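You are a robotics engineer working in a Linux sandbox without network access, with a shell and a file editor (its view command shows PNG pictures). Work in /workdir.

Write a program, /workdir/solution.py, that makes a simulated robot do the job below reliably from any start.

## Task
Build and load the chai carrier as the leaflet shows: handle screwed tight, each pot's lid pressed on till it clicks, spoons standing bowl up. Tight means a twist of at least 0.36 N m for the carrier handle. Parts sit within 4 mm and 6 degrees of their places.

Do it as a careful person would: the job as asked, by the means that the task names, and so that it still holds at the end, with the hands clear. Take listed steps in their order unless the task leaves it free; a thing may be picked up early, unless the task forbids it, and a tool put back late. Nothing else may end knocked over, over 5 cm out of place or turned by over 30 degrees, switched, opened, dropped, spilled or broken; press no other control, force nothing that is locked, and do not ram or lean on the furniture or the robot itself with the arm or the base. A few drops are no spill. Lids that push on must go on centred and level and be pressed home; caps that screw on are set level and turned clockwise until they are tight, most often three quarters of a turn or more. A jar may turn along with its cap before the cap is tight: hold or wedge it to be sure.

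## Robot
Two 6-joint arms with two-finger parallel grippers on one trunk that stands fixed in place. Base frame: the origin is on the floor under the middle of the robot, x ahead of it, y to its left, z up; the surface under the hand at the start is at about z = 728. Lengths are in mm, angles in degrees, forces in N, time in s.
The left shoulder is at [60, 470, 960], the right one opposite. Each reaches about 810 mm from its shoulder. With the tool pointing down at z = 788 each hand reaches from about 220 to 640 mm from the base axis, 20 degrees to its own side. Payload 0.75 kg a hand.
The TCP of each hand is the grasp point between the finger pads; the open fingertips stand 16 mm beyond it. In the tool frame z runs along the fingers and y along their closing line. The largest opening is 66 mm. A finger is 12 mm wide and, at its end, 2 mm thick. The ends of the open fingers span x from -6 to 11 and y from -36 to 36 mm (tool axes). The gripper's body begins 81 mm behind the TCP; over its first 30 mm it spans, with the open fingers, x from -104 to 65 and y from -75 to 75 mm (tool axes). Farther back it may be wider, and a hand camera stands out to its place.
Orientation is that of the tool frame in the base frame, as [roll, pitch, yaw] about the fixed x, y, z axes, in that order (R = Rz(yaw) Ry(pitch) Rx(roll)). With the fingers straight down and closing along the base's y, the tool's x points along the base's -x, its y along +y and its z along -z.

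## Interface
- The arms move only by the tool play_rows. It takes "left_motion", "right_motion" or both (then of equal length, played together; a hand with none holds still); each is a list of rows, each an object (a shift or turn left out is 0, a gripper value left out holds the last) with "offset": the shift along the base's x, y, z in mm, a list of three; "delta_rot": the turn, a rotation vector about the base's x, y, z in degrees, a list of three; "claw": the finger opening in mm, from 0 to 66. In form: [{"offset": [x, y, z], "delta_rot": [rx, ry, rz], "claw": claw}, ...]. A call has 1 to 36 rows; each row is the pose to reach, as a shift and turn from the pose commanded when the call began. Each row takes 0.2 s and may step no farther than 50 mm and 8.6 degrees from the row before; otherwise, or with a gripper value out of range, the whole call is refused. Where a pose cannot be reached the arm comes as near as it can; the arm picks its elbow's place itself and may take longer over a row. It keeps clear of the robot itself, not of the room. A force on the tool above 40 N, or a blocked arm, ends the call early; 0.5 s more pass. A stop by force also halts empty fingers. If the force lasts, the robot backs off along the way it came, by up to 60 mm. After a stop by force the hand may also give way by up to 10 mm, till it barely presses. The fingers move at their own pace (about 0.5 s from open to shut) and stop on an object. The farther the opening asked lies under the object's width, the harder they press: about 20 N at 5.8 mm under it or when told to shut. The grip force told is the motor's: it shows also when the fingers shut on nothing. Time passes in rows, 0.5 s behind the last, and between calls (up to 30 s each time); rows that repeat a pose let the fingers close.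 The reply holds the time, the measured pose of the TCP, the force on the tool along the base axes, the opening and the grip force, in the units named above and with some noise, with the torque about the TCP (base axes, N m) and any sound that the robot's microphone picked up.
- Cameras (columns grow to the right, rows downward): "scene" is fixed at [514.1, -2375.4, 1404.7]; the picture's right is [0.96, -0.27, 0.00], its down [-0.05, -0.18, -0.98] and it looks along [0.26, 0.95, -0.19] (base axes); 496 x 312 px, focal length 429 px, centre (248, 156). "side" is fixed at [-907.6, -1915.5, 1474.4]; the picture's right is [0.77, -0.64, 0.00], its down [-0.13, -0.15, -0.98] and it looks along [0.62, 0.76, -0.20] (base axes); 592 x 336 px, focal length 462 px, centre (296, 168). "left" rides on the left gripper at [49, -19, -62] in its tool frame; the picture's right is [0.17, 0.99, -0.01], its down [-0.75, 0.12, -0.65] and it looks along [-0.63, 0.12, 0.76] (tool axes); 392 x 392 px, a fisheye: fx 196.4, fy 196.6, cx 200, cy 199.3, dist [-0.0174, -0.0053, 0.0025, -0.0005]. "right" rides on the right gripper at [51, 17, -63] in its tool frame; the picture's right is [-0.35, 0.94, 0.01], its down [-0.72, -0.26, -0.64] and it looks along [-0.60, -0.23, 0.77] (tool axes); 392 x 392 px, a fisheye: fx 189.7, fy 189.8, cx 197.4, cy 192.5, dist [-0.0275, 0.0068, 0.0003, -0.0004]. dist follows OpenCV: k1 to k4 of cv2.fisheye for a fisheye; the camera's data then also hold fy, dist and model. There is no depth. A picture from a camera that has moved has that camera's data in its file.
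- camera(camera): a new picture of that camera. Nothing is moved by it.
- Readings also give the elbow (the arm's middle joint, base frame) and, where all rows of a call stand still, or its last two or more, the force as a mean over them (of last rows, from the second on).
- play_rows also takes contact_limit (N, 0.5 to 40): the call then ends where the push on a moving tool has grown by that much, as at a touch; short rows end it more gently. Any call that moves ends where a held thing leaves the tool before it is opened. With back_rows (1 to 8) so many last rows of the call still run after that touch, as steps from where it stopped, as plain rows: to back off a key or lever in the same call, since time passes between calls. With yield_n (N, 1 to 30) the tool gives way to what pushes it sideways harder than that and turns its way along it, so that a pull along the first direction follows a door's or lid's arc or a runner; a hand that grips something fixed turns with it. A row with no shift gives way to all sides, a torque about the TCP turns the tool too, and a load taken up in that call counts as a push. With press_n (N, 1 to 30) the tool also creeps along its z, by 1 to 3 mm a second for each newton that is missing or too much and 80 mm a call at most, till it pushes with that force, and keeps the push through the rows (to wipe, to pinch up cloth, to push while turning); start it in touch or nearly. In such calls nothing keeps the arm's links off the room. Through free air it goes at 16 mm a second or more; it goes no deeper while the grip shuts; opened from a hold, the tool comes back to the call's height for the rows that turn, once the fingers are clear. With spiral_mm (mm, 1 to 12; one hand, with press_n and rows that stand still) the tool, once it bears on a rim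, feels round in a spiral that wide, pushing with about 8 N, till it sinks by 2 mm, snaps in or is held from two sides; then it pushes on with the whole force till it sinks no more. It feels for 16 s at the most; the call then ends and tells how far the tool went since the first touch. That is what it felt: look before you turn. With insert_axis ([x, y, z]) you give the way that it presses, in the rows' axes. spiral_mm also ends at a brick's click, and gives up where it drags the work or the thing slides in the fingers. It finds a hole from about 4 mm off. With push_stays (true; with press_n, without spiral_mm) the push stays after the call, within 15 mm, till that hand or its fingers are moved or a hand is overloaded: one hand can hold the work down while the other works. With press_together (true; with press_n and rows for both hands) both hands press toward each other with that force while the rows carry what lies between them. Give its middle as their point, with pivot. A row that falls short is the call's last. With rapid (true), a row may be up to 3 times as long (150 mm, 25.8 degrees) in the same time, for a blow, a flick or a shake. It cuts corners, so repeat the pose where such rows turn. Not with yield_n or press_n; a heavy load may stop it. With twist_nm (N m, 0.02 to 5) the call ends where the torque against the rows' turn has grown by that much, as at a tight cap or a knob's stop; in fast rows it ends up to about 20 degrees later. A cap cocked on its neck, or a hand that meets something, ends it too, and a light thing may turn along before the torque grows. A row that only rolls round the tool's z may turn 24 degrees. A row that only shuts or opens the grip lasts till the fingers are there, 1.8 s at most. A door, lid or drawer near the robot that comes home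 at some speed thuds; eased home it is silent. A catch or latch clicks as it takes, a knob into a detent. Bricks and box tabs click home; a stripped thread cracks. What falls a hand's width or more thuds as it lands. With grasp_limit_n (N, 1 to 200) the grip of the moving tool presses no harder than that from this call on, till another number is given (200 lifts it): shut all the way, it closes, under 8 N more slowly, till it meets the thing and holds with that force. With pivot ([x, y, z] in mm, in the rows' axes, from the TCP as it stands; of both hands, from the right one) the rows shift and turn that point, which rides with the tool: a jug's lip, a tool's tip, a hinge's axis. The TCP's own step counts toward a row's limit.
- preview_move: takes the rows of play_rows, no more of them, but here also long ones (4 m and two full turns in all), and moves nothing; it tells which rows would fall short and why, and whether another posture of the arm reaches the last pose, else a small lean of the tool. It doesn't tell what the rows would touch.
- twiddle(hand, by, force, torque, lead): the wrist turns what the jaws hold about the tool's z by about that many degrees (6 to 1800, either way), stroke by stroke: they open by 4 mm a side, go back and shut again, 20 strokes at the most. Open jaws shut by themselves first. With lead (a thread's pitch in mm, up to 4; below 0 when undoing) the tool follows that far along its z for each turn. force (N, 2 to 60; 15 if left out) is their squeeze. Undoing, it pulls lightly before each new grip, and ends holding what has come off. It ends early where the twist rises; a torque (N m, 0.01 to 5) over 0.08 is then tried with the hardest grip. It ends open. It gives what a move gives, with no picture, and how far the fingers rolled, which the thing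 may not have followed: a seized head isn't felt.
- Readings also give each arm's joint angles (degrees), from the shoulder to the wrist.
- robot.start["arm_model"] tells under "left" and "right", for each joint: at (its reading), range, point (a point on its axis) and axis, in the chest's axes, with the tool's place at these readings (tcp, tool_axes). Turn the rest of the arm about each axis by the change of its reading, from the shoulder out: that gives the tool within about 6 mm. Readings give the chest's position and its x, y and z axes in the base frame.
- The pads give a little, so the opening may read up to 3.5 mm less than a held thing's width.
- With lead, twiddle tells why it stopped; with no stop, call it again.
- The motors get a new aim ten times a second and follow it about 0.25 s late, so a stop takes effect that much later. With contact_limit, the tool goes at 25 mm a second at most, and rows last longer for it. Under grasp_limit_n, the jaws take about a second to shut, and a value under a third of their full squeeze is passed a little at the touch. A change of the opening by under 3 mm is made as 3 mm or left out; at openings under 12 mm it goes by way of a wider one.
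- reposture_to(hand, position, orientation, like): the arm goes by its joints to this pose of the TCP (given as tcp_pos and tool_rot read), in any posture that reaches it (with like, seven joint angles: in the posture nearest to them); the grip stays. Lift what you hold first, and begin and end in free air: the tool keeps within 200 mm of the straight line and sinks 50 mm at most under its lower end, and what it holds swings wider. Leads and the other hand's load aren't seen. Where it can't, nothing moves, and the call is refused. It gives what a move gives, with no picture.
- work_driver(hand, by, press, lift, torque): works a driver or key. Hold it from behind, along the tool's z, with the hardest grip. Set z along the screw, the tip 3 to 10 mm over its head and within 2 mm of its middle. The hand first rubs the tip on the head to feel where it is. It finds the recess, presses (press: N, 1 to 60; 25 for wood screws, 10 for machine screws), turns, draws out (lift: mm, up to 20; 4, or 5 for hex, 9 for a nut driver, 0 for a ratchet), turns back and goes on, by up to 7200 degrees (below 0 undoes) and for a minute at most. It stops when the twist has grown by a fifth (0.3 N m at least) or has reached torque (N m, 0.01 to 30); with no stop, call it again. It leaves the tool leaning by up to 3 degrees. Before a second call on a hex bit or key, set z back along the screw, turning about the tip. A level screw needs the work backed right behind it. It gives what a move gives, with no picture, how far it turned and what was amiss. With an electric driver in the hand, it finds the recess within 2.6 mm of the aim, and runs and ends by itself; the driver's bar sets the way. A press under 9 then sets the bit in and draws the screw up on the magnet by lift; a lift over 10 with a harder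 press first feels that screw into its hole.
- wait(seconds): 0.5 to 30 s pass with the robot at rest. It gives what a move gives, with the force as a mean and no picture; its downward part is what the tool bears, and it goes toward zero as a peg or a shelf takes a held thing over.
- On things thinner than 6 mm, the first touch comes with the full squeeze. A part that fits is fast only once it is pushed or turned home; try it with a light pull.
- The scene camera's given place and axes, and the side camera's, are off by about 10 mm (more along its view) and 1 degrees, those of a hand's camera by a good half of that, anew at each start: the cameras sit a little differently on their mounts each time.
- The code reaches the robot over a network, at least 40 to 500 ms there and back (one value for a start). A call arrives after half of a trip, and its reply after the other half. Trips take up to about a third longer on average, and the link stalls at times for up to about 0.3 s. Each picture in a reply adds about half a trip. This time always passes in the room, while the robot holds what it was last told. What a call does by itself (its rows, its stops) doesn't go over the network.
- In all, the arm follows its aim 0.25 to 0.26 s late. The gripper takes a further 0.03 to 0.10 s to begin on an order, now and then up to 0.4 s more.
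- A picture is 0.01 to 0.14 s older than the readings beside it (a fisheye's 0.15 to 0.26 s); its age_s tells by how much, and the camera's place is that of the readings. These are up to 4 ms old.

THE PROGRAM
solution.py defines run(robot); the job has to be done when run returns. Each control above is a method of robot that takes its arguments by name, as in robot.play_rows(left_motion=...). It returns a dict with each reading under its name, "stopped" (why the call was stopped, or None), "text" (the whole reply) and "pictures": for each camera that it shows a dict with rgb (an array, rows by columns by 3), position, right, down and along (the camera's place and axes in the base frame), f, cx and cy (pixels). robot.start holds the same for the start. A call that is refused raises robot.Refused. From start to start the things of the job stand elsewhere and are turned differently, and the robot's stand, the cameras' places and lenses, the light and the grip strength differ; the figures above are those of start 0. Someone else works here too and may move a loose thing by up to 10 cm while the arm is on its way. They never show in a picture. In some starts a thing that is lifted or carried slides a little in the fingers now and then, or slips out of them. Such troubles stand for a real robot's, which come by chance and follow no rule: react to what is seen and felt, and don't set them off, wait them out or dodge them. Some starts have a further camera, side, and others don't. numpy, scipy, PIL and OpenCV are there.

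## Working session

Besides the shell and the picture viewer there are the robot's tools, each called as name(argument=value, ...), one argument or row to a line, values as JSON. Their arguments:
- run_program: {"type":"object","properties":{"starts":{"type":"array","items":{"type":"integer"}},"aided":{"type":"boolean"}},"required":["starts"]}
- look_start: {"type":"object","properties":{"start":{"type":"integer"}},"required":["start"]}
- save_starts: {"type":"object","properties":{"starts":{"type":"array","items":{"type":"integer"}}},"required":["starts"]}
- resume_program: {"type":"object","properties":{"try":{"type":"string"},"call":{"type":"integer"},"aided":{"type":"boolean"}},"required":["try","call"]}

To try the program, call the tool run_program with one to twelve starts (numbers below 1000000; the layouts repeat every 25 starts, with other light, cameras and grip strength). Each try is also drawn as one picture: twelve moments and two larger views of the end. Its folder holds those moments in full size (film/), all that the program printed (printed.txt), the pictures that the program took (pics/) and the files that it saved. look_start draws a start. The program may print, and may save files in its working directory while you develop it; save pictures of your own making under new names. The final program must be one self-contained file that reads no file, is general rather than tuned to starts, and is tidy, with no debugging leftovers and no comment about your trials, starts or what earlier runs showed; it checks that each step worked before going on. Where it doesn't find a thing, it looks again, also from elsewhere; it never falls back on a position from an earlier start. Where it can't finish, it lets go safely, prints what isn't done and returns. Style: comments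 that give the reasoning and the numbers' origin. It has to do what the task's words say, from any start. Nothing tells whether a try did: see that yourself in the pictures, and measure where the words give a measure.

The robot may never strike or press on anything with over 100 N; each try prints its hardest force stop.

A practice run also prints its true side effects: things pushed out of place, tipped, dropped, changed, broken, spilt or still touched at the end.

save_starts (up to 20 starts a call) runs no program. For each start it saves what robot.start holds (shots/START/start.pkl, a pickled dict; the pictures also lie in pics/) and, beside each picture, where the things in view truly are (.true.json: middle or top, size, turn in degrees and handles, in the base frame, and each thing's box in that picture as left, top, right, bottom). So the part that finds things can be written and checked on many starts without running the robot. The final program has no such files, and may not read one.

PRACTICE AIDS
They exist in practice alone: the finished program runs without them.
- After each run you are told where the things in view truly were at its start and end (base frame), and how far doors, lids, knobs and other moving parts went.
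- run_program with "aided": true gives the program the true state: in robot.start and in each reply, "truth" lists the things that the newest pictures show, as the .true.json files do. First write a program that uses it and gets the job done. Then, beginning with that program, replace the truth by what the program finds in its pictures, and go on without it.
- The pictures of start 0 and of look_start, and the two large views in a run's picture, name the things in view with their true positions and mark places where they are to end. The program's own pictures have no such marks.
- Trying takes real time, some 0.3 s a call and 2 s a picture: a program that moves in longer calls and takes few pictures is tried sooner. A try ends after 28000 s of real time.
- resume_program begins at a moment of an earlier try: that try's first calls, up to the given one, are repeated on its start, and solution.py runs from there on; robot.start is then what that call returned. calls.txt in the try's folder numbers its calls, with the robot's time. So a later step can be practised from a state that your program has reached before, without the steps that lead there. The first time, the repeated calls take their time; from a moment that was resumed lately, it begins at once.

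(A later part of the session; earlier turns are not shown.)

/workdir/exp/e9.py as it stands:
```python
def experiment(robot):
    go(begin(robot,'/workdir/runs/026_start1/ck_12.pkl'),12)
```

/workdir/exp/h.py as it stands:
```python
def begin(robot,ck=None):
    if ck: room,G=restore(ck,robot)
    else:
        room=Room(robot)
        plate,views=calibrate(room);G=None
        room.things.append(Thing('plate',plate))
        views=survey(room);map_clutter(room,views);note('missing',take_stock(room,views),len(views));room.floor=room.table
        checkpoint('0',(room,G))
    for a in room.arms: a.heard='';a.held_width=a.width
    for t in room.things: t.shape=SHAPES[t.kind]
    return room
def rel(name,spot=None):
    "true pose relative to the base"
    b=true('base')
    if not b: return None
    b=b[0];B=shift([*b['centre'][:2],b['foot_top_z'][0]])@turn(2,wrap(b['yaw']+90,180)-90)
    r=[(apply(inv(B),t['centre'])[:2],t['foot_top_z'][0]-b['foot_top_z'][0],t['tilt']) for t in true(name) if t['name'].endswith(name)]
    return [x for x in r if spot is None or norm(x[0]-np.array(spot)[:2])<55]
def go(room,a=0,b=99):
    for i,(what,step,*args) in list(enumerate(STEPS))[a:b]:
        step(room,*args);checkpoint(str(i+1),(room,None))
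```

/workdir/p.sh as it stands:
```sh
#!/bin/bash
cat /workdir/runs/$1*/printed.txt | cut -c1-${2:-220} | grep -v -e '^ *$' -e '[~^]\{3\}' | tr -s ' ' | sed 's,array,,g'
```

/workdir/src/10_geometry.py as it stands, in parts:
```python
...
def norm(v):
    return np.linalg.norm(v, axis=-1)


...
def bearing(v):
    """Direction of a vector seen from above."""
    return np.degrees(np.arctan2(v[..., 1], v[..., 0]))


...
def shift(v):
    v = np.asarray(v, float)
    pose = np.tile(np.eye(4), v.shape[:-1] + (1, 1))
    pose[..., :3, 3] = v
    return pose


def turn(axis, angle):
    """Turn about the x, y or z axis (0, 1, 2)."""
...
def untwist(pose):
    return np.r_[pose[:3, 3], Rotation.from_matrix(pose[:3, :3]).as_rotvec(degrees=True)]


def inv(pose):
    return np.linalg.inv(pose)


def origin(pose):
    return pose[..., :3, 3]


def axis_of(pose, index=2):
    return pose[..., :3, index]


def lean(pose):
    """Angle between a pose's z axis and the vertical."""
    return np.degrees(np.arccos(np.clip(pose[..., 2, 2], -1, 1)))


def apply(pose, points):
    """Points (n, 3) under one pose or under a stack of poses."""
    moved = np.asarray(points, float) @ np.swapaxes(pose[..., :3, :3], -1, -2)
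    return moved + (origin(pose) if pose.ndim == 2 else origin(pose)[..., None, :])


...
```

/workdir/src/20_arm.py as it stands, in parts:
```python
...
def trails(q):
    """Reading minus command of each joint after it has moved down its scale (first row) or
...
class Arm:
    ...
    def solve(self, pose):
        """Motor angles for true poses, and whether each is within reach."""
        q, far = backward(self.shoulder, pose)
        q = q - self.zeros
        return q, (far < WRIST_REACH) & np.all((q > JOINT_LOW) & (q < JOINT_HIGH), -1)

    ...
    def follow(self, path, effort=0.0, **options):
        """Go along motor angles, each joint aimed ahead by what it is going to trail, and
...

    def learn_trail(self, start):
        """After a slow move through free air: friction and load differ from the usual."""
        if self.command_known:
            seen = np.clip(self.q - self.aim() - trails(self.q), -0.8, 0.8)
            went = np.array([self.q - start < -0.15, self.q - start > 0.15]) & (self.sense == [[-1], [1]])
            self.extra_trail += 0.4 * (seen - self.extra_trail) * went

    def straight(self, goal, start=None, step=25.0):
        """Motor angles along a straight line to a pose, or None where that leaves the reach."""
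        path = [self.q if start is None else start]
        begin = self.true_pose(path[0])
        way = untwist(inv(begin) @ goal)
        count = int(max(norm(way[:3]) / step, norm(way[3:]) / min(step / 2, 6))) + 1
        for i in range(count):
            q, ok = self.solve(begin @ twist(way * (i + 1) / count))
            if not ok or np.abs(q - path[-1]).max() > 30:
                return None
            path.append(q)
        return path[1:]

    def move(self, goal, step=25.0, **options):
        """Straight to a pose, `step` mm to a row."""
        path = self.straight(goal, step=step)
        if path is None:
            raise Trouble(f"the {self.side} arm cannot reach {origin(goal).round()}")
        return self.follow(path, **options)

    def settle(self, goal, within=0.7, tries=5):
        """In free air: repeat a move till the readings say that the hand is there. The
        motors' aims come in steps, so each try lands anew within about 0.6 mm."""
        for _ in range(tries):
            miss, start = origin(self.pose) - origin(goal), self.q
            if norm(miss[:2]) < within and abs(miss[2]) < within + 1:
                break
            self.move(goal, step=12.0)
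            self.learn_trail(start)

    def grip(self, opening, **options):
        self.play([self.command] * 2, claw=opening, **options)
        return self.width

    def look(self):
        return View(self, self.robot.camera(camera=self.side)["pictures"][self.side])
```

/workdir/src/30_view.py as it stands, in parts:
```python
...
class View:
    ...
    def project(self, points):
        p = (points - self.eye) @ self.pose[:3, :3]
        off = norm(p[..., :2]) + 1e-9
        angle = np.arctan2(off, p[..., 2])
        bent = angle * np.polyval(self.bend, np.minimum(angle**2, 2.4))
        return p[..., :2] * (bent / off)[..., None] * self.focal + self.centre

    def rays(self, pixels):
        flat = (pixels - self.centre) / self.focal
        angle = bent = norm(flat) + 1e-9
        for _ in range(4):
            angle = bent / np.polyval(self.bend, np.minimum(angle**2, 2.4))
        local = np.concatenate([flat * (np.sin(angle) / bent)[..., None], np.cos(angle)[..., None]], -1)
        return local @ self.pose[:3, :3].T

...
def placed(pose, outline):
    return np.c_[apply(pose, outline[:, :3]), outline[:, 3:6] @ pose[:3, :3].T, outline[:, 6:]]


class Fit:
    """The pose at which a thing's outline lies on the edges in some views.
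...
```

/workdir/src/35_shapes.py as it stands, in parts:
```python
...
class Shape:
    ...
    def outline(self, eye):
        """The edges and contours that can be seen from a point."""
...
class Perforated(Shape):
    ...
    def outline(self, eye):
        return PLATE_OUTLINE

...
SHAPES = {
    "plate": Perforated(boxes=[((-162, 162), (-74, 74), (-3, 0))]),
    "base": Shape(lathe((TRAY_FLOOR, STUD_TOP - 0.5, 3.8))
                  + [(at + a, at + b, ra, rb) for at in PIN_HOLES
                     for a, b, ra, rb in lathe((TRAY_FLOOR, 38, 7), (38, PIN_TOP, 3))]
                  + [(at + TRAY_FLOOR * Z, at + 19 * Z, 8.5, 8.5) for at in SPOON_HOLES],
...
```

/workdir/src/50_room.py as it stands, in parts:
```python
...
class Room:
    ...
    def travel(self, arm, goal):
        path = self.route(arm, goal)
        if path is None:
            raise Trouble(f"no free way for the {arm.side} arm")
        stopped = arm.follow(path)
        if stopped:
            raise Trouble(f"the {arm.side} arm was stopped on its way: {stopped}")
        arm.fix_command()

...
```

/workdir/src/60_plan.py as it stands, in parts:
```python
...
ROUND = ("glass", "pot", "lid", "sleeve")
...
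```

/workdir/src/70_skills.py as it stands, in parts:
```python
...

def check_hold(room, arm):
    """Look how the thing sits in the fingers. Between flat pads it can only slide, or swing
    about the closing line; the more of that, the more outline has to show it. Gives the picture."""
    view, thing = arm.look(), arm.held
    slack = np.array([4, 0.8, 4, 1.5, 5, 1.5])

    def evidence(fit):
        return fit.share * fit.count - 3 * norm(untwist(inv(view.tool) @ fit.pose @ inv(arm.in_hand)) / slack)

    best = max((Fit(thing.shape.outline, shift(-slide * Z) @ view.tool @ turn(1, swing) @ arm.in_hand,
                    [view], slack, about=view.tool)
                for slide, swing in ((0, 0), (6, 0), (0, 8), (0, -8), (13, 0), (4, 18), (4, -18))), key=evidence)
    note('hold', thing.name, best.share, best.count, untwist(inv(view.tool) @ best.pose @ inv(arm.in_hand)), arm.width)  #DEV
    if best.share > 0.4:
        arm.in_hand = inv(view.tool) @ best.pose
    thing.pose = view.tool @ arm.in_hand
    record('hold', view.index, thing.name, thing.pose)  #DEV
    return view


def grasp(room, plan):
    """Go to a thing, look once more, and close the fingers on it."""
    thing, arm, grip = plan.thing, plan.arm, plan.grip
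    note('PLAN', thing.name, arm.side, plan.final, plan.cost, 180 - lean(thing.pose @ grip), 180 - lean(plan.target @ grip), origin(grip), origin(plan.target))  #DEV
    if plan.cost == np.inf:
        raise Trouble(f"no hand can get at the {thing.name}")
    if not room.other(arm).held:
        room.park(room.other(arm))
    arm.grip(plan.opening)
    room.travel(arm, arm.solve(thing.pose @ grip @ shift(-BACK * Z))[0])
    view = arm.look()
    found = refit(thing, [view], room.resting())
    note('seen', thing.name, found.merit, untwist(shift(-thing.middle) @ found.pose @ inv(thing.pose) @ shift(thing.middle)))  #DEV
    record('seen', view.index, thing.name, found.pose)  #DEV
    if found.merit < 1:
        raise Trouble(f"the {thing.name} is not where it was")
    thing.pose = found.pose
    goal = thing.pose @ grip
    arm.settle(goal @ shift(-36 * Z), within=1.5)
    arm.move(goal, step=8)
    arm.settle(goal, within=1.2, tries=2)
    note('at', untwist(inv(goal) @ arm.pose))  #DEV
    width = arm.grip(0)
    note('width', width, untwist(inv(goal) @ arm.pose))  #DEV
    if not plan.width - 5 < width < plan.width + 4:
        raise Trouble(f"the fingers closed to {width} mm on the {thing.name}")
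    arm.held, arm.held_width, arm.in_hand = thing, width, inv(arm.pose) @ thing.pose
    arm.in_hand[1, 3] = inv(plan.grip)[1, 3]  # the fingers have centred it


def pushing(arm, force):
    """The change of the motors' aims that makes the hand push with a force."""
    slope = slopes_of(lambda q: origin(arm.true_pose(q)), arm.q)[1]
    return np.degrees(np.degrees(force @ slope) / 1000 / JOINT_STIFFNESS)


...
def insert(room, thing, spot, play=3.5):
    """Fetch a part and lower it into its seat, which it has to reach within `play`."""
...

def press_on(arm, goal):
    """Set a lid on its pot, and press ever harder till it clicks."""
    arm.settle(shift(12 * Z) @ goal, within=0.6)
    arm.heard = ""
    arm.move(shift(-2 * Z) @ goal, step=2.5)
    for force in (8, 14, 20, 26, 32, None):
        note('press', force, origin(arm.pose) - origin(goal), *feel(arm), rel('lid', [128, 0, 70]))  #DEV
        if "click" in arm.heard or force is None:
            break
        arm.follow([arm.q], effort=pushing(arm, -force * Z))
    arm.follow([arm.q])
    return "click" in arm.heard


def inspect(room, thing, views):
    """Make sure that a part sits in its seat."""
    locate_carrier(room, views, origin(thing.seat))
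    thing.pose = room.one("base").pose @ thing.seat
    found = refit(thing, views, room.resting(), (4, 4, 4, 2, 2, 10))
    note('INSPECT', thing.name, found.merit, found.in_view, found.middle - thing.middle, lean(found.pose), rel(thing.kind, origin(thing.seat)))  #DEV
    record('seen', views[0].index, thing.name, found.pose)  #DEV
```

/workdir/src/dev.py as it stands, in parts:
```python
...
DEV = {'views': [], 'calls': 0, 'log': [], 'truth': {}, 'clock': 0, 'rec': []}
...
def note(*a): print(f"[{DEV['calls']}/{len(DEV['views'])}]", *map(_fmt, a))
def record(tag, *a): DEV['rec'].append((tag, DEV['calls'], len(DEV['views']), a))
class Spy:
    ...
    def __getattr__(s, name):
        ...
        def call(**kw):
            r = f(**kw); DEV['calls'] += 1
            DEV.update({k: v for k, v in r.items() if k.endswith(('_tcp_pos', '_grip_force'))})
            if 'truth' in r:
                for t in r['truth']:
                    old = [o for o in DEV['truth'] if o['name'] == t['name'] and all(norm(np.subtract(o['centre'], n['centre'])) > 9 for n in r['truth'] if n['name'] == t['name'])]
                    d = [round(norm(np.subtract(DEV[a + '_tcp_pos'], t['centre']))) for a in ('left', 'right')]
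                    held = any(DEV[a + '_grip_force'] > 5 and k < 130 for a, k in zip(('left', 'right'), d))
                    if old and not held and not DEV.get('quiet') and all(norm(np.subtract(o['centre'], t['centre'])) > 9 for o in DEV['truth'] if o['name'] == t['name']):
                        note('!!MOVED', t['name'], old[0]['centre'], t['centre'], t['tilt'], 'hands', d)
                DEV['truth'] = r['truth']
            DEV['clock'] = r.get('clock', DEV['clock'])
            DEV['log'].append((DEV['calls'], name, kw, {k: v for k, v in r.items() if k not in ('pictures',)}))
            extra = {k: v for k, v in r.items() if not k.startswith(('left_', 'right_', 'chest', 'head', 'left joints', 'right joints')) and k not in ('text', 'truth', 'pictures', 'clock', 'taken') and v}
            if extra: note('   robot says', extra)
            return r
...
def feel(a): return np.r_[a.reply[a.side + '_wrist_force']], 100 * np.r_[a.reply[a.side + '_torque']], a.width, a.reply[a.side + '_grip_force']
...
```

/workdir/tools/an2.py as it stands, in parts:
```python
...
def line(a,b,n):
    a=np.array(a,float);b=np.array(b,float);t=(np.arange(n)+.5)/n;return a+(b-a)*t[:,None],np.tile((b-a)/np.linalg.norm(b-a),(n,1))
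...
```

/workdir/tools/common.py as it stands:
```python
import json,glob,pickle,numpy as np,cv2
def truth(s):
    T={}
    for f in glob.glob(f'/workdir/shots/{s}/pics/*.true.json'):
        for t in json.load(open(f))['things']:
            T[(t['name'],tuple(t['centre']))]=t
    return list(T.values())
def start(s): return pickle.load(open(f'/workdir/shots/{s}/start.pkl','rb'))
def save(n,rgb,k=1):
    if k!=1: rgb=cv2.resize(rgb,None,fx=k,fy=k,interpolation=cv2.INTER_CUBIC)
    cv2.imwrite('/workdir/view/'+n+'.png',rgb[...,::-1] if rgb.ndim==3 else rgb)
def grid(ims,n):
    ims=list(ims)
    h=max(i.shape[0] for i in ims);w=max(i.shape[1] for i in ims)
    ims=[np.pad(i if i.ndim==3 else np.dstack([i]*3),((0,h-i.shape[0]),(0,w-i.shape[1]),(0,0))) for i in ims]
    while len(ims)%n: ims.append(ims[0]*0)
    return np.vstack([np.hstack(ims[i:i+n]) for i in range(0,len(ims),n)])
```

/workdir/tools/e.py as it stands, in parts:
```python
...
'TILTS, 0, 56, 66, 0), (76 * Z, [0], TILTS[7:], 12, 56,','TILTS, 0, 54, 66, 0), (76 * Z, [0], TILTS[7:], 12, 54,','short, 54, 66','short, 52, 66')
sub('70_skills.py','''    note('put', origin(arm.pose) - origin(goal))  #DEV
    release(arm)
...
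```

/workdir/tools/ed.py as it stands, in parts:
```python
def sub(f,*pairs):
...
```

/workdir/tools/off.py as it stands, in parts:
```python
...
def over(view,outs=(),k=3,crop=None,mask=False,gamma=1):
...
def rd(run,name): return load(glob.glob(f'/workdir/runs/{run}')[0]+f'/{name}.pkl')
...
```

View /workdir/view/a.png

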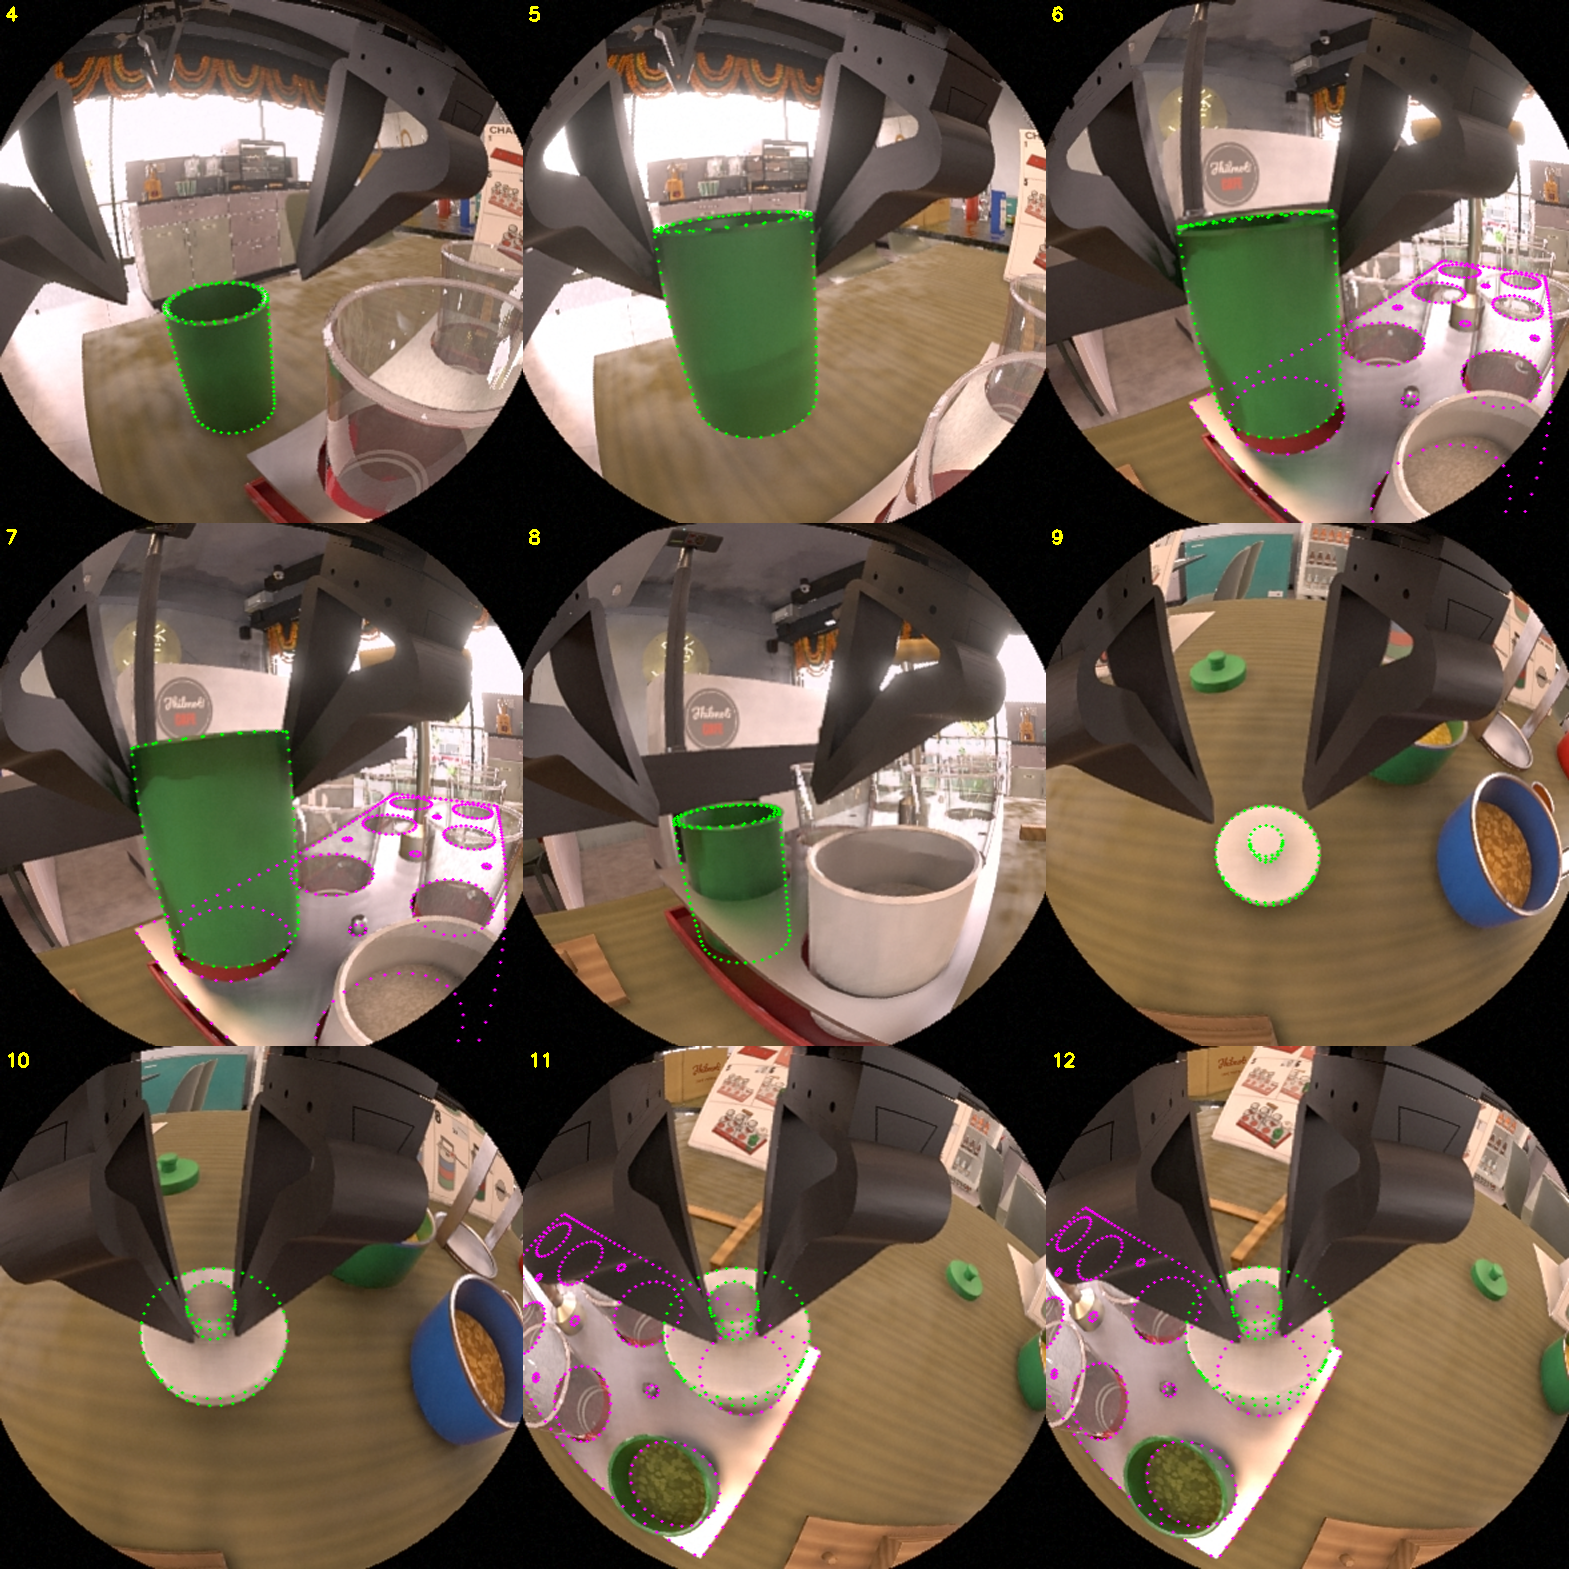

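```bash
cd /workdir/tools && python3 - <<'E'
from off import *
L=rd('027*','log')
for c,name,kw,r in L:
    if 590<=c<=620 and 'truth' in r:
        t=[t for t in r['truth'] if 'fennel pot' in t['name']][0];b=[t for t in r['truth'] if 'base' in t['name']]
        print(c,name,t['centre'],t['tilt'],t['foot_top_z'],[(x['centre'],x['yaw']) for x in b],r['right_tcp_pos'],r['right_tool_rot'])
E
```

```text
590 play_rows [325.0, 194.0, 764.0] 0 [729.0, 799.0] [([379.0, -29.0, 757.0], -89.0)] [319.0, 175.8, 817.6] [-179.1, 43.0, -107.8]
591 play_rows [325.0, 194.0, 764.0] 0 [729.0, 799.0] [([379.0, -29.0, 757.0], -89.0)] [328.7, 197.6, 791.2] [-179.1, 42.9, -107.6]
592 play_rows [327.0, 193.0, 764.0] 0 [729.0, 799.0] [([379.0, -29.0, 757.0], -89.0)] [329.4, 197.2, 791.0] [-178.9, 42.9, -107.6]
593 play_rows [328.0, 192.0, 811.0] 0 [776.0, 846.0] [([379.0, -29.0, 757.0], -89.0)] [329.7, 196.2, 838.7] [-178.7, 42.8, -107.3]Traceback (most recent call last):
  File "<stdin>", line 6, in <module>
KeyError: 'right_tcp_pos'
```

```bash
cd /workdir/tools && python3 - <<'E'
from off import *
L=rd('027*','log')
for c,name,kw,r in L:
    if 595<=c<=620 and 'right_tcp_pos' in r:
        t=[t for t in r['truth'] if 'fennel pot' in t['name']][0];b=[t for t in r['truth'] if 'plate' in t['name']]
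        print(c,t['centre'],t['tilt'],t['foot_top_z'][0],*[x['centre'][:2] for x in b],r['right_tcp_pos'],r['right_tool_rot'])
E
```

```text
595 [355.0, -2.0, 996.0] 1 961.0 [380.0, -29.0] [559.0, 20.0] [355.3, 1.4, 1023.7] [-177.5, 43.5, -76.1]
596 [345.0, -162.0, 819.0] 1 783.0 [380.0, -29.0] [342.3, -159.5, 844.6] [-176.4, 42.9, -26.3]
597 [345.0, -162.0, 818.0] 1 783.0 [380.0, -29.0] [342.6, -159.4, 843.6] [-176.3, 42.9, -26.3]
599 [347.0, -161.0, 807.0] 4 770.0 [380.0, -29.0] [344.9, -159.1, 832.9] [-175.1, 45.4, -25.9]
600 [347.0, -160.0, 808.0] 4 771.0 [380.0, -29.0] [345.6, -158.5, 833.3] [-174.9, 45.4, -25.8]
601 [348.0, -159.0, 809.0] 4 772.0 [380.0, -29.0] [346.7, -157.8, 834.2] [-174.8, 45.3, -25.7]
602 [348.0, -159.0, 809.0] 4 772.0 [380.0, -29.0] [346.7, -157.8, 834.2] [-174.8, 45.3, -25.7]
603 [348.0, -159.0, 809.0] 4 772.0 [380.0, -29.0] [346.7, -157.8, 834.2] [-174.8, 45.3, -25.7]
604 [348.0, -157.0, 805.0] 1 769.0 [380.0, -29.0] [344.9, -154.8, 830.1] [-174.8, 45.9, -25.7]
605 [347.0, -161.0, 805.0] 2 768.0 [380.0, -29.0] [344.5, -158.1, 830.0] [-175.1, 45.5, -25.8]
606 [347.0, -160.0, 805.0] 3 768.0 [380.0, -29.0] [344.4, -157.7, 829.8] [-175.3, 45.6, -25.7]
607 [348.0, -159.0, 805.0] 3 768.0 [380.0, -29.0] [344.8, -156.6, 829.5] [-175.1, 45.5, -25.6]
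608 [349.0, -160.0, 805.0] 3 768.0 [380.0, -29.0] [345.7, -157.8, 829.6] [-175.3, 45.6, -25.7]
609 [347.0, -161.0, 819.0] 3 782.0 [380.0, -29.0] [343.7, -158.8, 844.0] [-175.2, 45.7, -25.7]
610 [349.0, -160.0, 819.0] 3 782.0 [380.0, -29.0] [345.7, -157.2, 844.4] [-174.9, 45.6, -25.5]
612 [346.0, -158.0, 809.0] 1 774.0 [380.0, -29.0] [344.3, -156.3, 834.2] [-175.4, 48.1, -25.8]
613 [344.0, -159.0, 808.0] 0 773.0 [380.0, -29.0] [342.2, -157.2, 833.8] [-175.4, 48.6, -25.9]
614 [346.0, -159.0, 809.0] 1 774.0 [380.0, -29.0] [344.5, -156.6, 834.8] [-174.8, 48.4, -25.4]
615 [346.0, -159.0, 809.0] 1 774.0 [380.0, -29.0] [343.7, -157.2, 834.4] [-174.9, 48.5, -25.5]
616 [346.0, -159.0, 809.0] 1 774.0 [380.0, -29.0] [343.7, -157.2, 834.4] [-174.9, 48.5, -25.5]
617 [343.0, -160.0, 797.0] 0 762.0 [380.0, -29.0] [341.5, -157.6, 822.1] [-175.5, 48.9, -26.2]
618 [344.0, -159.0, 769.0] 0 734.0 [380.0, -29.0] [342.7, -157.7, 793.5] [-175.4, 48.5, -25.8]
619 [344.0, -159.0, 769.0] 0 734.0 [380.0, -29.0] [344.7, -156.6, 792.7] [-174.4, 48.3, -24.4]
620 [344.0, -159.0, 769.0] 0 734.0 [380.0, -29.0] [377.6, -173.6, 825.8] [-173.1, 48.4, -23.4]
```

```bash
cd /workdir/tools && python3 - <<'E'
from off import *
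R=rd('027*','rec')
for tag,c,_,a in R:
    if tag=='follow' and (599<=c<=604 or 612<=c<=617 or 626<=c<=631):
        side,q0,path,q,aim,sense,known,r,held=a
        print(c,'want',path[-1]-q0,'miss',q-path[-1],'trail',q-aim,sense.astype(int))
        last=q
print(last,trails(last))
E
cd ..; ./p.sh 025 | grep '] over' | cut -d' ' -f2- | tr '\n' ' '
```

```text
599 want [-0.82  2.54 -1.1   2.05  1.06 -1.72] miss [-0.14 -0.14  0.48  0.08 -0.69 -0.56] trail [-0.14  0.25  1.32 -0.08 -0.72 -0.31] [-1  1 -1  1  1 -1]
600 want [ 0.14  0.14 -0.48 -0.08  0.69  0.56] miss [-0.15 -0.1   0.32  0.16 -0.67 -0.57] trail [-0.28  0.23  1.35 -0.07 -0.97 -0.25] [ 1  1 -1 -1  1  1]
601 want [ 0.15  0.1  -0.32 -0.16  0.67  0.57] miss [-0.13 -0.07 -0.01  0.1  -0.54 -0.43] trail [-0.26  0.26  1.15 -0.13 -0.84 -0.11] [ 1  1 -1 -1  1  1]
602 want [ 0.13  0.07  0.01 -0.1   0.54  0.43] miss [-0.13 -0.07 -0.01  0.1  -0.54 -0.43] trail [-0.26  0.26  1.15 -0.13 -0.84 -0.11] [ 1  1 -1 -1  1  1]
603 want [ 0.13  0.07  0.01 -0.1   0.54  0.43] miss [-0.13 -0.07 -0.01  0.1  -0.54 -0.43] trail [-0.26  0.26  1.15 -0.13 -0.84 -0.11] [ 1  1 -1 -1  1  1]
604 want [ 0.12  1.33  0.06  0.03 -0.47 -0.41] miss [ 0.16 -0.55 -0.25  0.57  0.34  0.17] trail [ 0.05 -0.21 -0.44  0.48  0.44  0.2 ] [ 1  1  1 -1 -1 -1]
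612 want [-0.53  2.39 -0.48  1.68  1.19 -1.3 ] miss [ 0.18  0.04 -0.39 -0.3  -0.14  0.26] trail [ 0.13  0.38  0.77 -0.43 -0.44  0.29] [-1  1 -1  1  1 -1]
613 want [-0.18 -0.04  0.39  0.3   0.14 -0.26] miss [ 0.08 -0.03  0.18  0.06 -0.12 -0.07] trail [ 0.1   2.53 -0.03 -0.18 -0.48  0.06] [-1 -1  1  1  1 -1]
614 want [-0.08  0.03 -0.18 -0.06  0.12  0.07] miss [-0.    0.01 -0.25  0.05 -0.07 -0.22] trail [ 0.01  2.58  0.75 -0.18 -0.43  0.11] [-1 -1 -1 -1  1  1]
615 want [ 0.   -0.01  0.25 -0.05  0.07  0.22] miss [-0.04 -0.03 -0.01  0.09 -0.11 -0.3 ] trail [-0.02  2.53 -0.14 -0.14 -0.47  0.02] [-1 -1  1 -1  1  1]
616 want [ 0.04  0.03  0.01 -0.09  0.11  0.3 ] miss [-0.04 -0.03 -0.01  0.09 -0.11 -0.3 ] trail [-0.02  2.53 -0.14 -0.14 -0.47  0.02] [-1 -1  1 -1  1  1]
617 want [ 0.03  1.31  0.    0.01 -0.85 -0.54] miss [-0.01  0.09  0.42  0.35 -0.19 -0.22] trail [ 0.01  0.46  0.29  0.22 -0.08 -0.11] [-1  1  1 -1 -1 -1]
626 want [-0.22  1.27  0.37 -0.05 -1.63 -0.13] miss [ 0.21  0.13 -0.31 -0.06  0.06  0.17] trail [ 0.22  0.42 -0.44 -0.29  0.16  0.27] [-1  1  1 -1 -1 -1]
627 want [-0.21 -0.13  0.31  0.06 -0.06 -0.17] miss [ 0.19  0.17 -0.29 -0.21  0.01  0.75] trail [ 0.21  2.51 -0.43 -0.43  0.14  0.85] [-1 -1  1  1 -1 -1]
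628 want [-0.19 -0.17  0.29  0.21 -0.01 -0.75] miss [ 0.19  0.15 -0.3  -0.21  0.02  0.75] trail [ 0.21  2.5  -0.43 -0.43  0.15  0.85] [-1 -1  1  1 -1 -1]
629 want [-0.19 -0.15  0.3   0.21 -0.02 -0.75] miss [ 0.19  0.15 -0.3  -0.21  0.02  0.75] trail [ 0.21  2.5  -0.43 -0.43  0.15  0.85] [-1 -1  1  1 -1 -1]
630 want [-0.19 -0.15  0.3   0.21 -0.02 -0.75] miss [ 0.19  0.15 -0.3  -0.21  0.02  0.75] trail [ 0.21  2.5  -0.43 -0.43  0.15  0.85] [-1 -1  1  1 -1 -1]
631 want [-0.19  4.5   0.66  0.2  -5.04 -0.75] miss [ 0.16  0.04 -0.26 -0.12  0.2   0.6 ] trail [ 0.14  0.42 -0.4  -0.34  0.33  0.7 ] [-1  1  1  1 -1 -1]
[ 12.27  33.92 101.91   0.98  43.05   0.75] [[ 0.15  2.69  0.8   0.2   0.26  0.15]
 [-0.15  0.27  0.04 -0.2  -0.26 -0.15]]
over [0.3 0.2 4. ] over [0.2 1.4 3.1] over [ 0.4 -0.4 2. ] over [ 0. -0.5 4.1] over [-1.1 1.1 2.8] 
```

```bash
cd /workdir && python3 - <<'E'
import sys;sys.path.insert(0,'tools')
from ed import sub
sub('70_skills.py',('def check_hold','def grasp'),'''def check_hold(room, arm):
    """Look how the thing sits in the fingers, and give the picture. Between flat pads it can
    slide, or swing about the closing line. What hangs from them seldom swings, and one view
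    tells its lean poorly; so there a swing counts only if clearly more outline fits with it."""
    view, thing = arm.look(), arm.held
    record('prior', view.index, thing.name, view.tool @ arm.in_hand)  #DEV

    def fitted(slide, swing, slack=(4, 0.8, 4, 1.5, 5, 1.5)):
        guess = shift(-slide * Z) @ view.tool @ turn(1, swing) @ arm.in_hand
        return Fit(thing.shape.outline, guess, [view], slack, about=view.tool)

    best = fitted(0, 0, (2, 0.8, 2, 0.1, 0.1, 0.1)) if thing.kind in ROUND else fitted(0, 0)
    for slip in ((0, 0), (6, 0), (0, 8), (0, -8), (13, 0), (4, 18), (4, -18)):
        fit = fitted(*slip)
        if fit.share > best.share + (0.1 if thing.kind in ROUND else 0.03):
            best = fit
    note('hold', thing.name, best.share, best.count, untwist(inv(view.tool) @ best.pose @ inv(arm.in_hand)), arm.width)  #DEV
    if best.share > 0.4:
        arm.in_hand = inv(view.tool) @ best.pose
    thing.pose = view.tool @ arm.in_hand
    record('hold', view.index, thing.name, thing.pose)  #DEV
    return view


''',('def press_on','def inspect'),'''def press_on(arm, goal):
    """Set a lid on its pot, and press ever harder till it snaps home, which takes 25 N at most."""
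    arm.settle(shift(12 * Z) @ goal, within=0.6)
    note('over', origin(arm.pose) - origin(goal))  #DEV
    arm.heard = ""
    arm.move(shift(-2 * Z) @ goal, step=2.5)
    for more in (5, 10, 15, 20, 25, None):
        note('press', more, origin(arm.pose) - origin(goal), *feel(arm)[:2], rel('lid', [128, 0, 70]))  #DEV
        snapped = "snap" in arm.heard or "click" in arm.heard
        if snapped or more is None or arm.reply[arm.side + "_wrist_force"][2] > 32:
            break
        arm.follow([arm.q], effort=pushing(arm, -more * Z))
    arm.follow([arm.q])
    return snapped


''')
sub('20_arm.py',('    def learn_trail','    def straight'),'',('        for _ in range(tries):','    def grip'),'''        wanted = self.solve(goal)[0]
        for _ in range(tries):
            miss, asked = origin(self.pose) - origin(goal), wanted - self.q
            if norm(miss[:2]) < within and abs(miss[2]) < within + 1:
                break
            self.move(goal, step=12.0)
            # Friction differs from place to place: allow for most of what was missed here.
            learnt = 0.6 * (self.q - wanted) * np.array([asked < -0.04, asked > 0.04])
            self.extra_trail = np.clip(self.extra_trail + learnt, -0.9, 0.9)

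''')
sub('50_room.py','''        stopped = arm.follow(path)
''','''        arm.extra_trail *= 0.7
        stopped = arm.follow(path)
''')
sub('dev.py',"'clock', 'taken')","'clock', 'taken', 'stops so far')")
open('exp/e9.py','w').write('''def experiment(robot):
    go(begin(robot,'/workdir/runs/026_start1/ck_12.pkl'),12)
''')
E
./build.sh exp/h.py exp/e9.py
```

```text
(no output)
```

resume_program(
  try="026_start1",
  call=564,
  aided=true,
)

```text
start 1: the program ran to its end; ended at 1008 s after 99 calls; force stops 0; side effects: chai spoon1 is still touched; picture: runs/028_start1/film.png
truly, at the start (base frame, mm): carrier base middle [566.0, -40.0, 757.0], turned -84.0 degrees; spacer sleeve middle [516.0, -291.0, 746.0], turned -34.0 degrees; ring plate middle [379.0, -43.0, 746.0], turned 92.0 degrees; cutting glass middle [344.0, 206.0, 771.0], turned -131.0 degrees; cutting glass middle [715.0, -369.0, 771.0], turned -26.0 degrees; cutting glass middle [532.0, 194.0, 771.0], turned 2.0 degrees; cutting glass middle [480.0, 296.0, 771.0], turned -136.0 degrees; cutting glass middle [419.0, -254.0, 771.0], turned -137.0 degrees; cutting glass middle [610.0, 317.0, 771.0], turned 9.0 degrees; white sugar pot middle [645.0, 257.0, 764.0], turned -180.0 degrees; green fennel pot middle [300.0, 313.0, 764.0], turned -36.0 degrees; stirring spoon middle [345.0, -321.0, 795.0], turned -37.0 degrees; stirring spoon middle [352.0, -362.0, 795.0], turned -47.0 degrees; carrier handle middle [347.0, -403.0, 740.0], turned 73.0 degrees; white pot lid middle [477.0, -378.0, 742.0], turned -88.0 degrees; green pot lid middle [654.0, -319.0, 742.0], turned 172.0 degrees
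truly, at the end (base frame, mm): carrier base middle [380.0, -29.0, 757.0], turned -89.0 degrees; ring plate middle [380.0, -29.0, 769.0], turned 91.0 degrees; cutting glass middle [339.0, 21.0, 776.0], turned 60.0 degrees; cutting glass middle [422.0, -77.0, 776.0], turned 84.0 degrees; cutting glass middle [419.0, 21.0, 776.0], turned -137.0 degrees; cutting glass middle [417.0, 99.0, 776.0], turned -164.0 degrees; cutting glass middle [341.0, -78.0, 776.0], turned 64.0 degrees; cutting glass middle [338.0, 97.0, 776.0], turned -11.0 degrees; white sugar pot middle [424.0, -157.0, 769.0], turned 118.0 degrees; green fennel pot middle [343.0, -160.0, 769.0], turned 15.0 degrees; stirring spoon middle [345.0, -319.0, 795.0], turned -37.0 degrees; stirring spoon middle [436.0, -23.0, 853.0], turned -54.0 degrees; carrier handle middle [380.0, -29.0, 841.0], turned -168.0 degrees; white pot lid middle [424.0, -157.0, 808.0], turned -51.0 degrees; green pot lid middle [343.0, -160.0, 808.0], turned -97.0 degrees; plate rest middle [559.0, 20.0, 737.0], turned -84.0 degrees
```

```bash
cd /workdir && ./p.sh 028 170 | grep -v -e '] at ' -e '] width' -e '] carrier'
```

```text
[564/0] PLAN green pot left False 5.41 7.01 7.0 [ 2.4 -1.4 61.7] [325.5 193.1 727.8]
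[569/1] seen green pot 2.19 [ 1.5 0.3 -1.1 -0. -0. 0.1]
[577/2] hold green pot 0.85 94 [-0.6 0.4 0.1 -0. 0. -0. ] 48.3
[579/3] hold green pot 0.76 94 [ 0. 0. 0. 0. -0. 0.] 48.3
[581/3] put [-0.6 -0.8 -1.2]
[584/4] set down 2.44 [-1.1 -0.3 -1.1]
[584/4] PLAN green pot right True 2.66 41.99 42.0 [ 0. 0.5 63.2] [ 339.3 -161.9 733. ]
[589/5] seen green pot 2.19 [-0.1 3.6 -1.2 -0. 0. -0. ]
[594/6] hold green pot 0.86 95 [-0.8 -0.8 -1.8 0. -0. -0. ] 47.0
[597/7] hold green pot 0.93 98 [-0.6 -0. 0.5 -0.3 1.6 0.2] 47.0
[602/7] over [0.3 0.1 4.7]
[603/7] enter 1.0 [-0.6 -0.3 -7. ] [0.4 1.3 3.7] [ 0. 25. 23.] 47.0 33.2
[604/7] down True [-0. 1.1 0.1] [(([129.4, -37.3]), 4.0, 2)]
[607/8] INSPECT green pot 2.11 0.72 [-0.4 1.4 -1.7] 2.19 [(([128.4, -37.2]), 5.0, 0)]
[607/8] CHECKPOINT 13 call 607 clock 930.3
[607/8] PLAN white lid right True 0.58 0.02 0.0 [ 2.5 0.4 31. ] [ 419.4 -160.5 794.7]
[611/9] seen white lid 1.64 [-0.4 -0.3 1. 0. -0. -0. ]
[617/10] hold white lid 0.86 70 [ 0.2 -0. -0.6 -0. 0. 0. ] 14.9
[619/11] hold white lid 0.81 70 [-0.1 0. 0.6 -0. -0. 0. ] 14.9
[621/11] over [ 0.2 -0.2 11.1]
[622/11] press 5 [1.1 0.8 5.3] [-5.7 -6. 12.4] [-44. 22. -2.] [(([127.8, 42.8]), 70.0, 3)]
[623/11] press 10 [ 0.3 -0.4 -1.1] [ 1.9 0.7 13.2] [ 1. 11. 3.] [(([128.7, 41.8]), 65.0, 2)]
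[624/11] robot says {'heard': 'snap'}
[624/11] press 15 [ 0.4 -0.9 -1.9] [-6.9 -8.7 18.5] [ 22. -22. 3.] [(([128.7, 41.8]), 65.0, 0)]
[625/11] down True [ 0.4 -0.7 -1.6] [(([128.7, 41.8]), 66.0, 0)]
[628/12] INSPECT white lid 1.35 1.0 [ 0.6 -0.9 0.5] 1.18 [(([128.7, 41.8]), 66.0, 0)]
[628/12] CHECKPOINT 14 call 628 clock 960.0
[628/12] PLAN green lid right True 0.85 13.99 14.0 [ 0.8 0.1 31.4] [ 340.3 -161.6 795. ]
[631/13] seen green lid 1.6 [-0.8 0.2 -1. -0. 0. 0. ]
[636/14] hold green lid 0.81 79 [-1.7 0. 0.7 0. -0. -0. ] 14.9
[639/15] hold green lid 0.77 78 [-0. -0. 0.8 -0. -0. 0. ] 14.9
[644/15] over [ 2. 1.2 12.7]
[645/15] press 5 [-0.6 -1.3 -0.3] [2.9 1.7 8.6] [-26. 31. 14.] [(([128.7, 41.8]), 66.0, 0), (([130.3, -39.3]), 67.0, 0)]
[646/15] press 10 [-0.8 -1.1 -0.7] [-3.9 -3.7 16.3] [ -7. -10. 5.] [(([128.7, 41.8]), 66.0, 0), (([130.3, -39.3]), 66.0, 0)]
[647/15] robot says {'heard': 'snap'}
[647/15] press 15 [-0.6 -1.3 -1.6] [ 0.3 -0.2 22.5] [-2. 24. 3.] [(([128.7, 41.8]), 66.0, 0), (([130.3, -39.3]), 65.0, 0)]
[648/15] down True [-0.7 -1.1 -1.5] [(([130.3, -39.3]), 66.0, 0)]
[651/16] INSPECT green lid 1.66 1.0 [ 0.1 -1.2 -0.3] 1.09 [(([130.3, -39.3]), 66.0, 0)]
[651/16] CHECKPOINT 15 call 651 clock 990.0
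[651/16] PLAN spoon right True 1.25 13.27 14.0 [ 0.7 0. 109.4] [435.9 -32.1 734.2]
[654/17] seen spoon 1.33 [ 3.9 -4.3 -0.1 -0.6 0.8 -5.1]
[660/18] hold spoon 0.81 88 [ 4.7 1.3 6.5 1.4 -3.3 -0.4] 4.1
[663/19] hold spoon 0.84 83 [ 3.6 1.1 1.8 1.2 -8.1 0.3] 4.3
Traceback (most recent call last):
 File "solution.py", line 1930, in run
 try: experiment(Spy(robot))
 File "solution.py", line 1957, in experiment
 go(begin(robot,'/workdir/runs/026_start1/ck_12.pkl'),12)
 File "solution.py", line 1955, in go
 step(room,*args);checkpoint(str(i+1),(room,None))
 File "solution.py", line 1799, in load_spoon
 insert(room, min(room.loose("spoon"), key=lambda spoon: Plan(room, spoon, targets, relay=True).cost), [0, y, 6])
 File "solution.py", line 1640, in insert
 if enter(arm, rim):
 File "solution.py", line 1542, in enter
 arm.settle(shift(3.5 * Z) @ rim, within=0.6)
 File "solution.py", line 320, in settle
 self.move(goal, step=12.0)
 File "solution.py", line 309, in move
 raise Trouble(f"the {self.side} arm cannot reach {origin(goal).round()}")
<run_path>.Trouble: the right arm cannot reach [434. -23. 891.]
real 141 cpu 7
```

```bash
cd /workdir/tools && cat > ov2.py <<'E'
from off import *
# ov2.py RUN idx half : zoomed overlays of recorded fits, with the truth
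V=rd(sys.argv[1],'views');R=rd(sys.argv[1],'rec');idx=eval('np.r_['+sys.argv[2]+']');h=float(sys.argv[3]) if len(sys.argv)>3 else 110
ims=[]
for tag,_,_,a in R:
    if tag in('hold','seen') and a[0] in idx:
        v=V[a[0]];S=SHAPES[a[1].split()[-1]];m=apply(a[2],S.middle);o=placed(a[2],S.outline(apply(inv(a[2]),v.eye)))
        T=[t for t in v.truth if t['name'].endswith(a[1].split()[-1])]
        if T:
            t=min(T,key=lambda t:norm(m-t['centre']));print(a[0],tag,m,round(lean(a[2]),1),round(bearing(axis_of(a[2],0))),'true',t['centre'],t['tilt'],t['yaw'])
        px=v.project(o[:,:3]);c=v.eye+100*v.rays((px.min(0)+px.max(0))/2)
        ims.append(cv2.putText(cv2.resize(over(v,[o],k=250/h,crop=(c,h),gamma=.8).copy(),(500,500)),str(v.index),(5,20),0,.6,(255,255,0),2))
save('a',grid(ims,min(3,len(ims))))
E
python3 ov2.py '028*' 16:19 90
```

```text
16 seen [ 352.33 -371.23  792.49] 2.7 125 true [352.0, -361.0, 795.0] 2 -47.0
17 hold [ 352.56 -371.98  837.14] 2.6 126 true [352.0, -361.0, 846.0] 2 -49.0
18 hold [436.16 -30.41 841.52] 8.0 121 true [436.0, -23.0, 853.0] 5 -54.0
```

View /workdir/view/a.png

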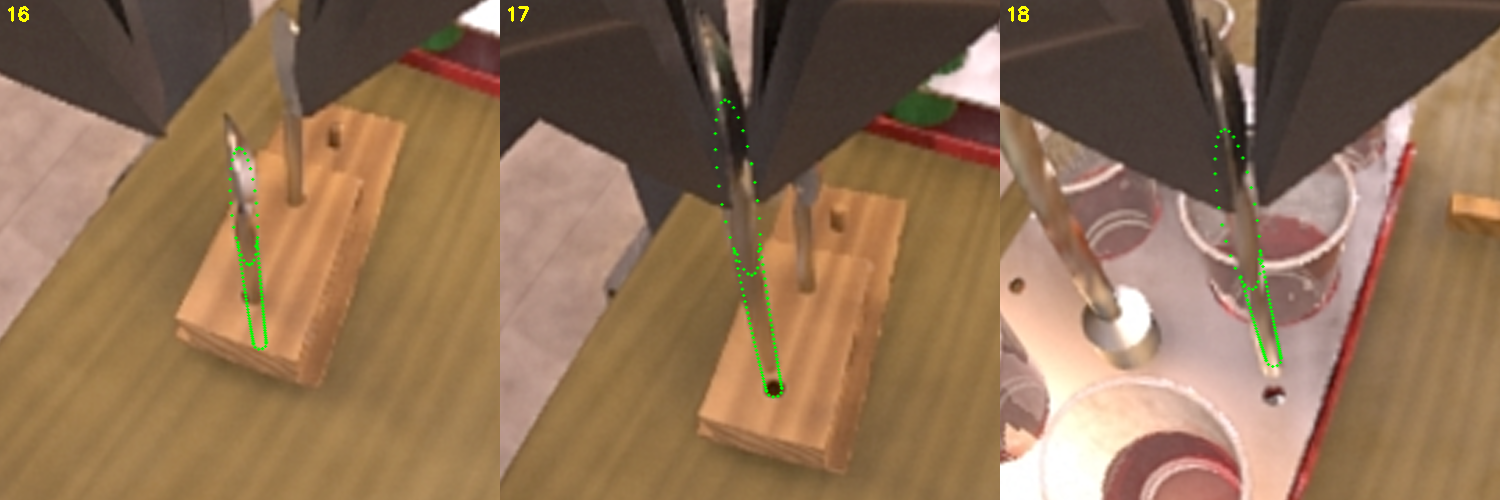

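```bash
cd /workdir/tools && python3 - <<'E'
from off import *
V=rd('028*','views');R=rd('028*','rec')
ims=[]
for tag,_,_,a in R:
    if tag in('hold','seen') and a[0]>=16:
        v=V[a[0]]
        for z,h in((10 if tag=='hold' else 30,25),(120,40)): ims.append(cv2.resize(over(v,[],k=10,crop=(apply(a[2],z*Z),h)).copy(),(450,450)))
save('a',grid(ims[::2]+ims[1::2],3))
E
```

```text
(no output)
```

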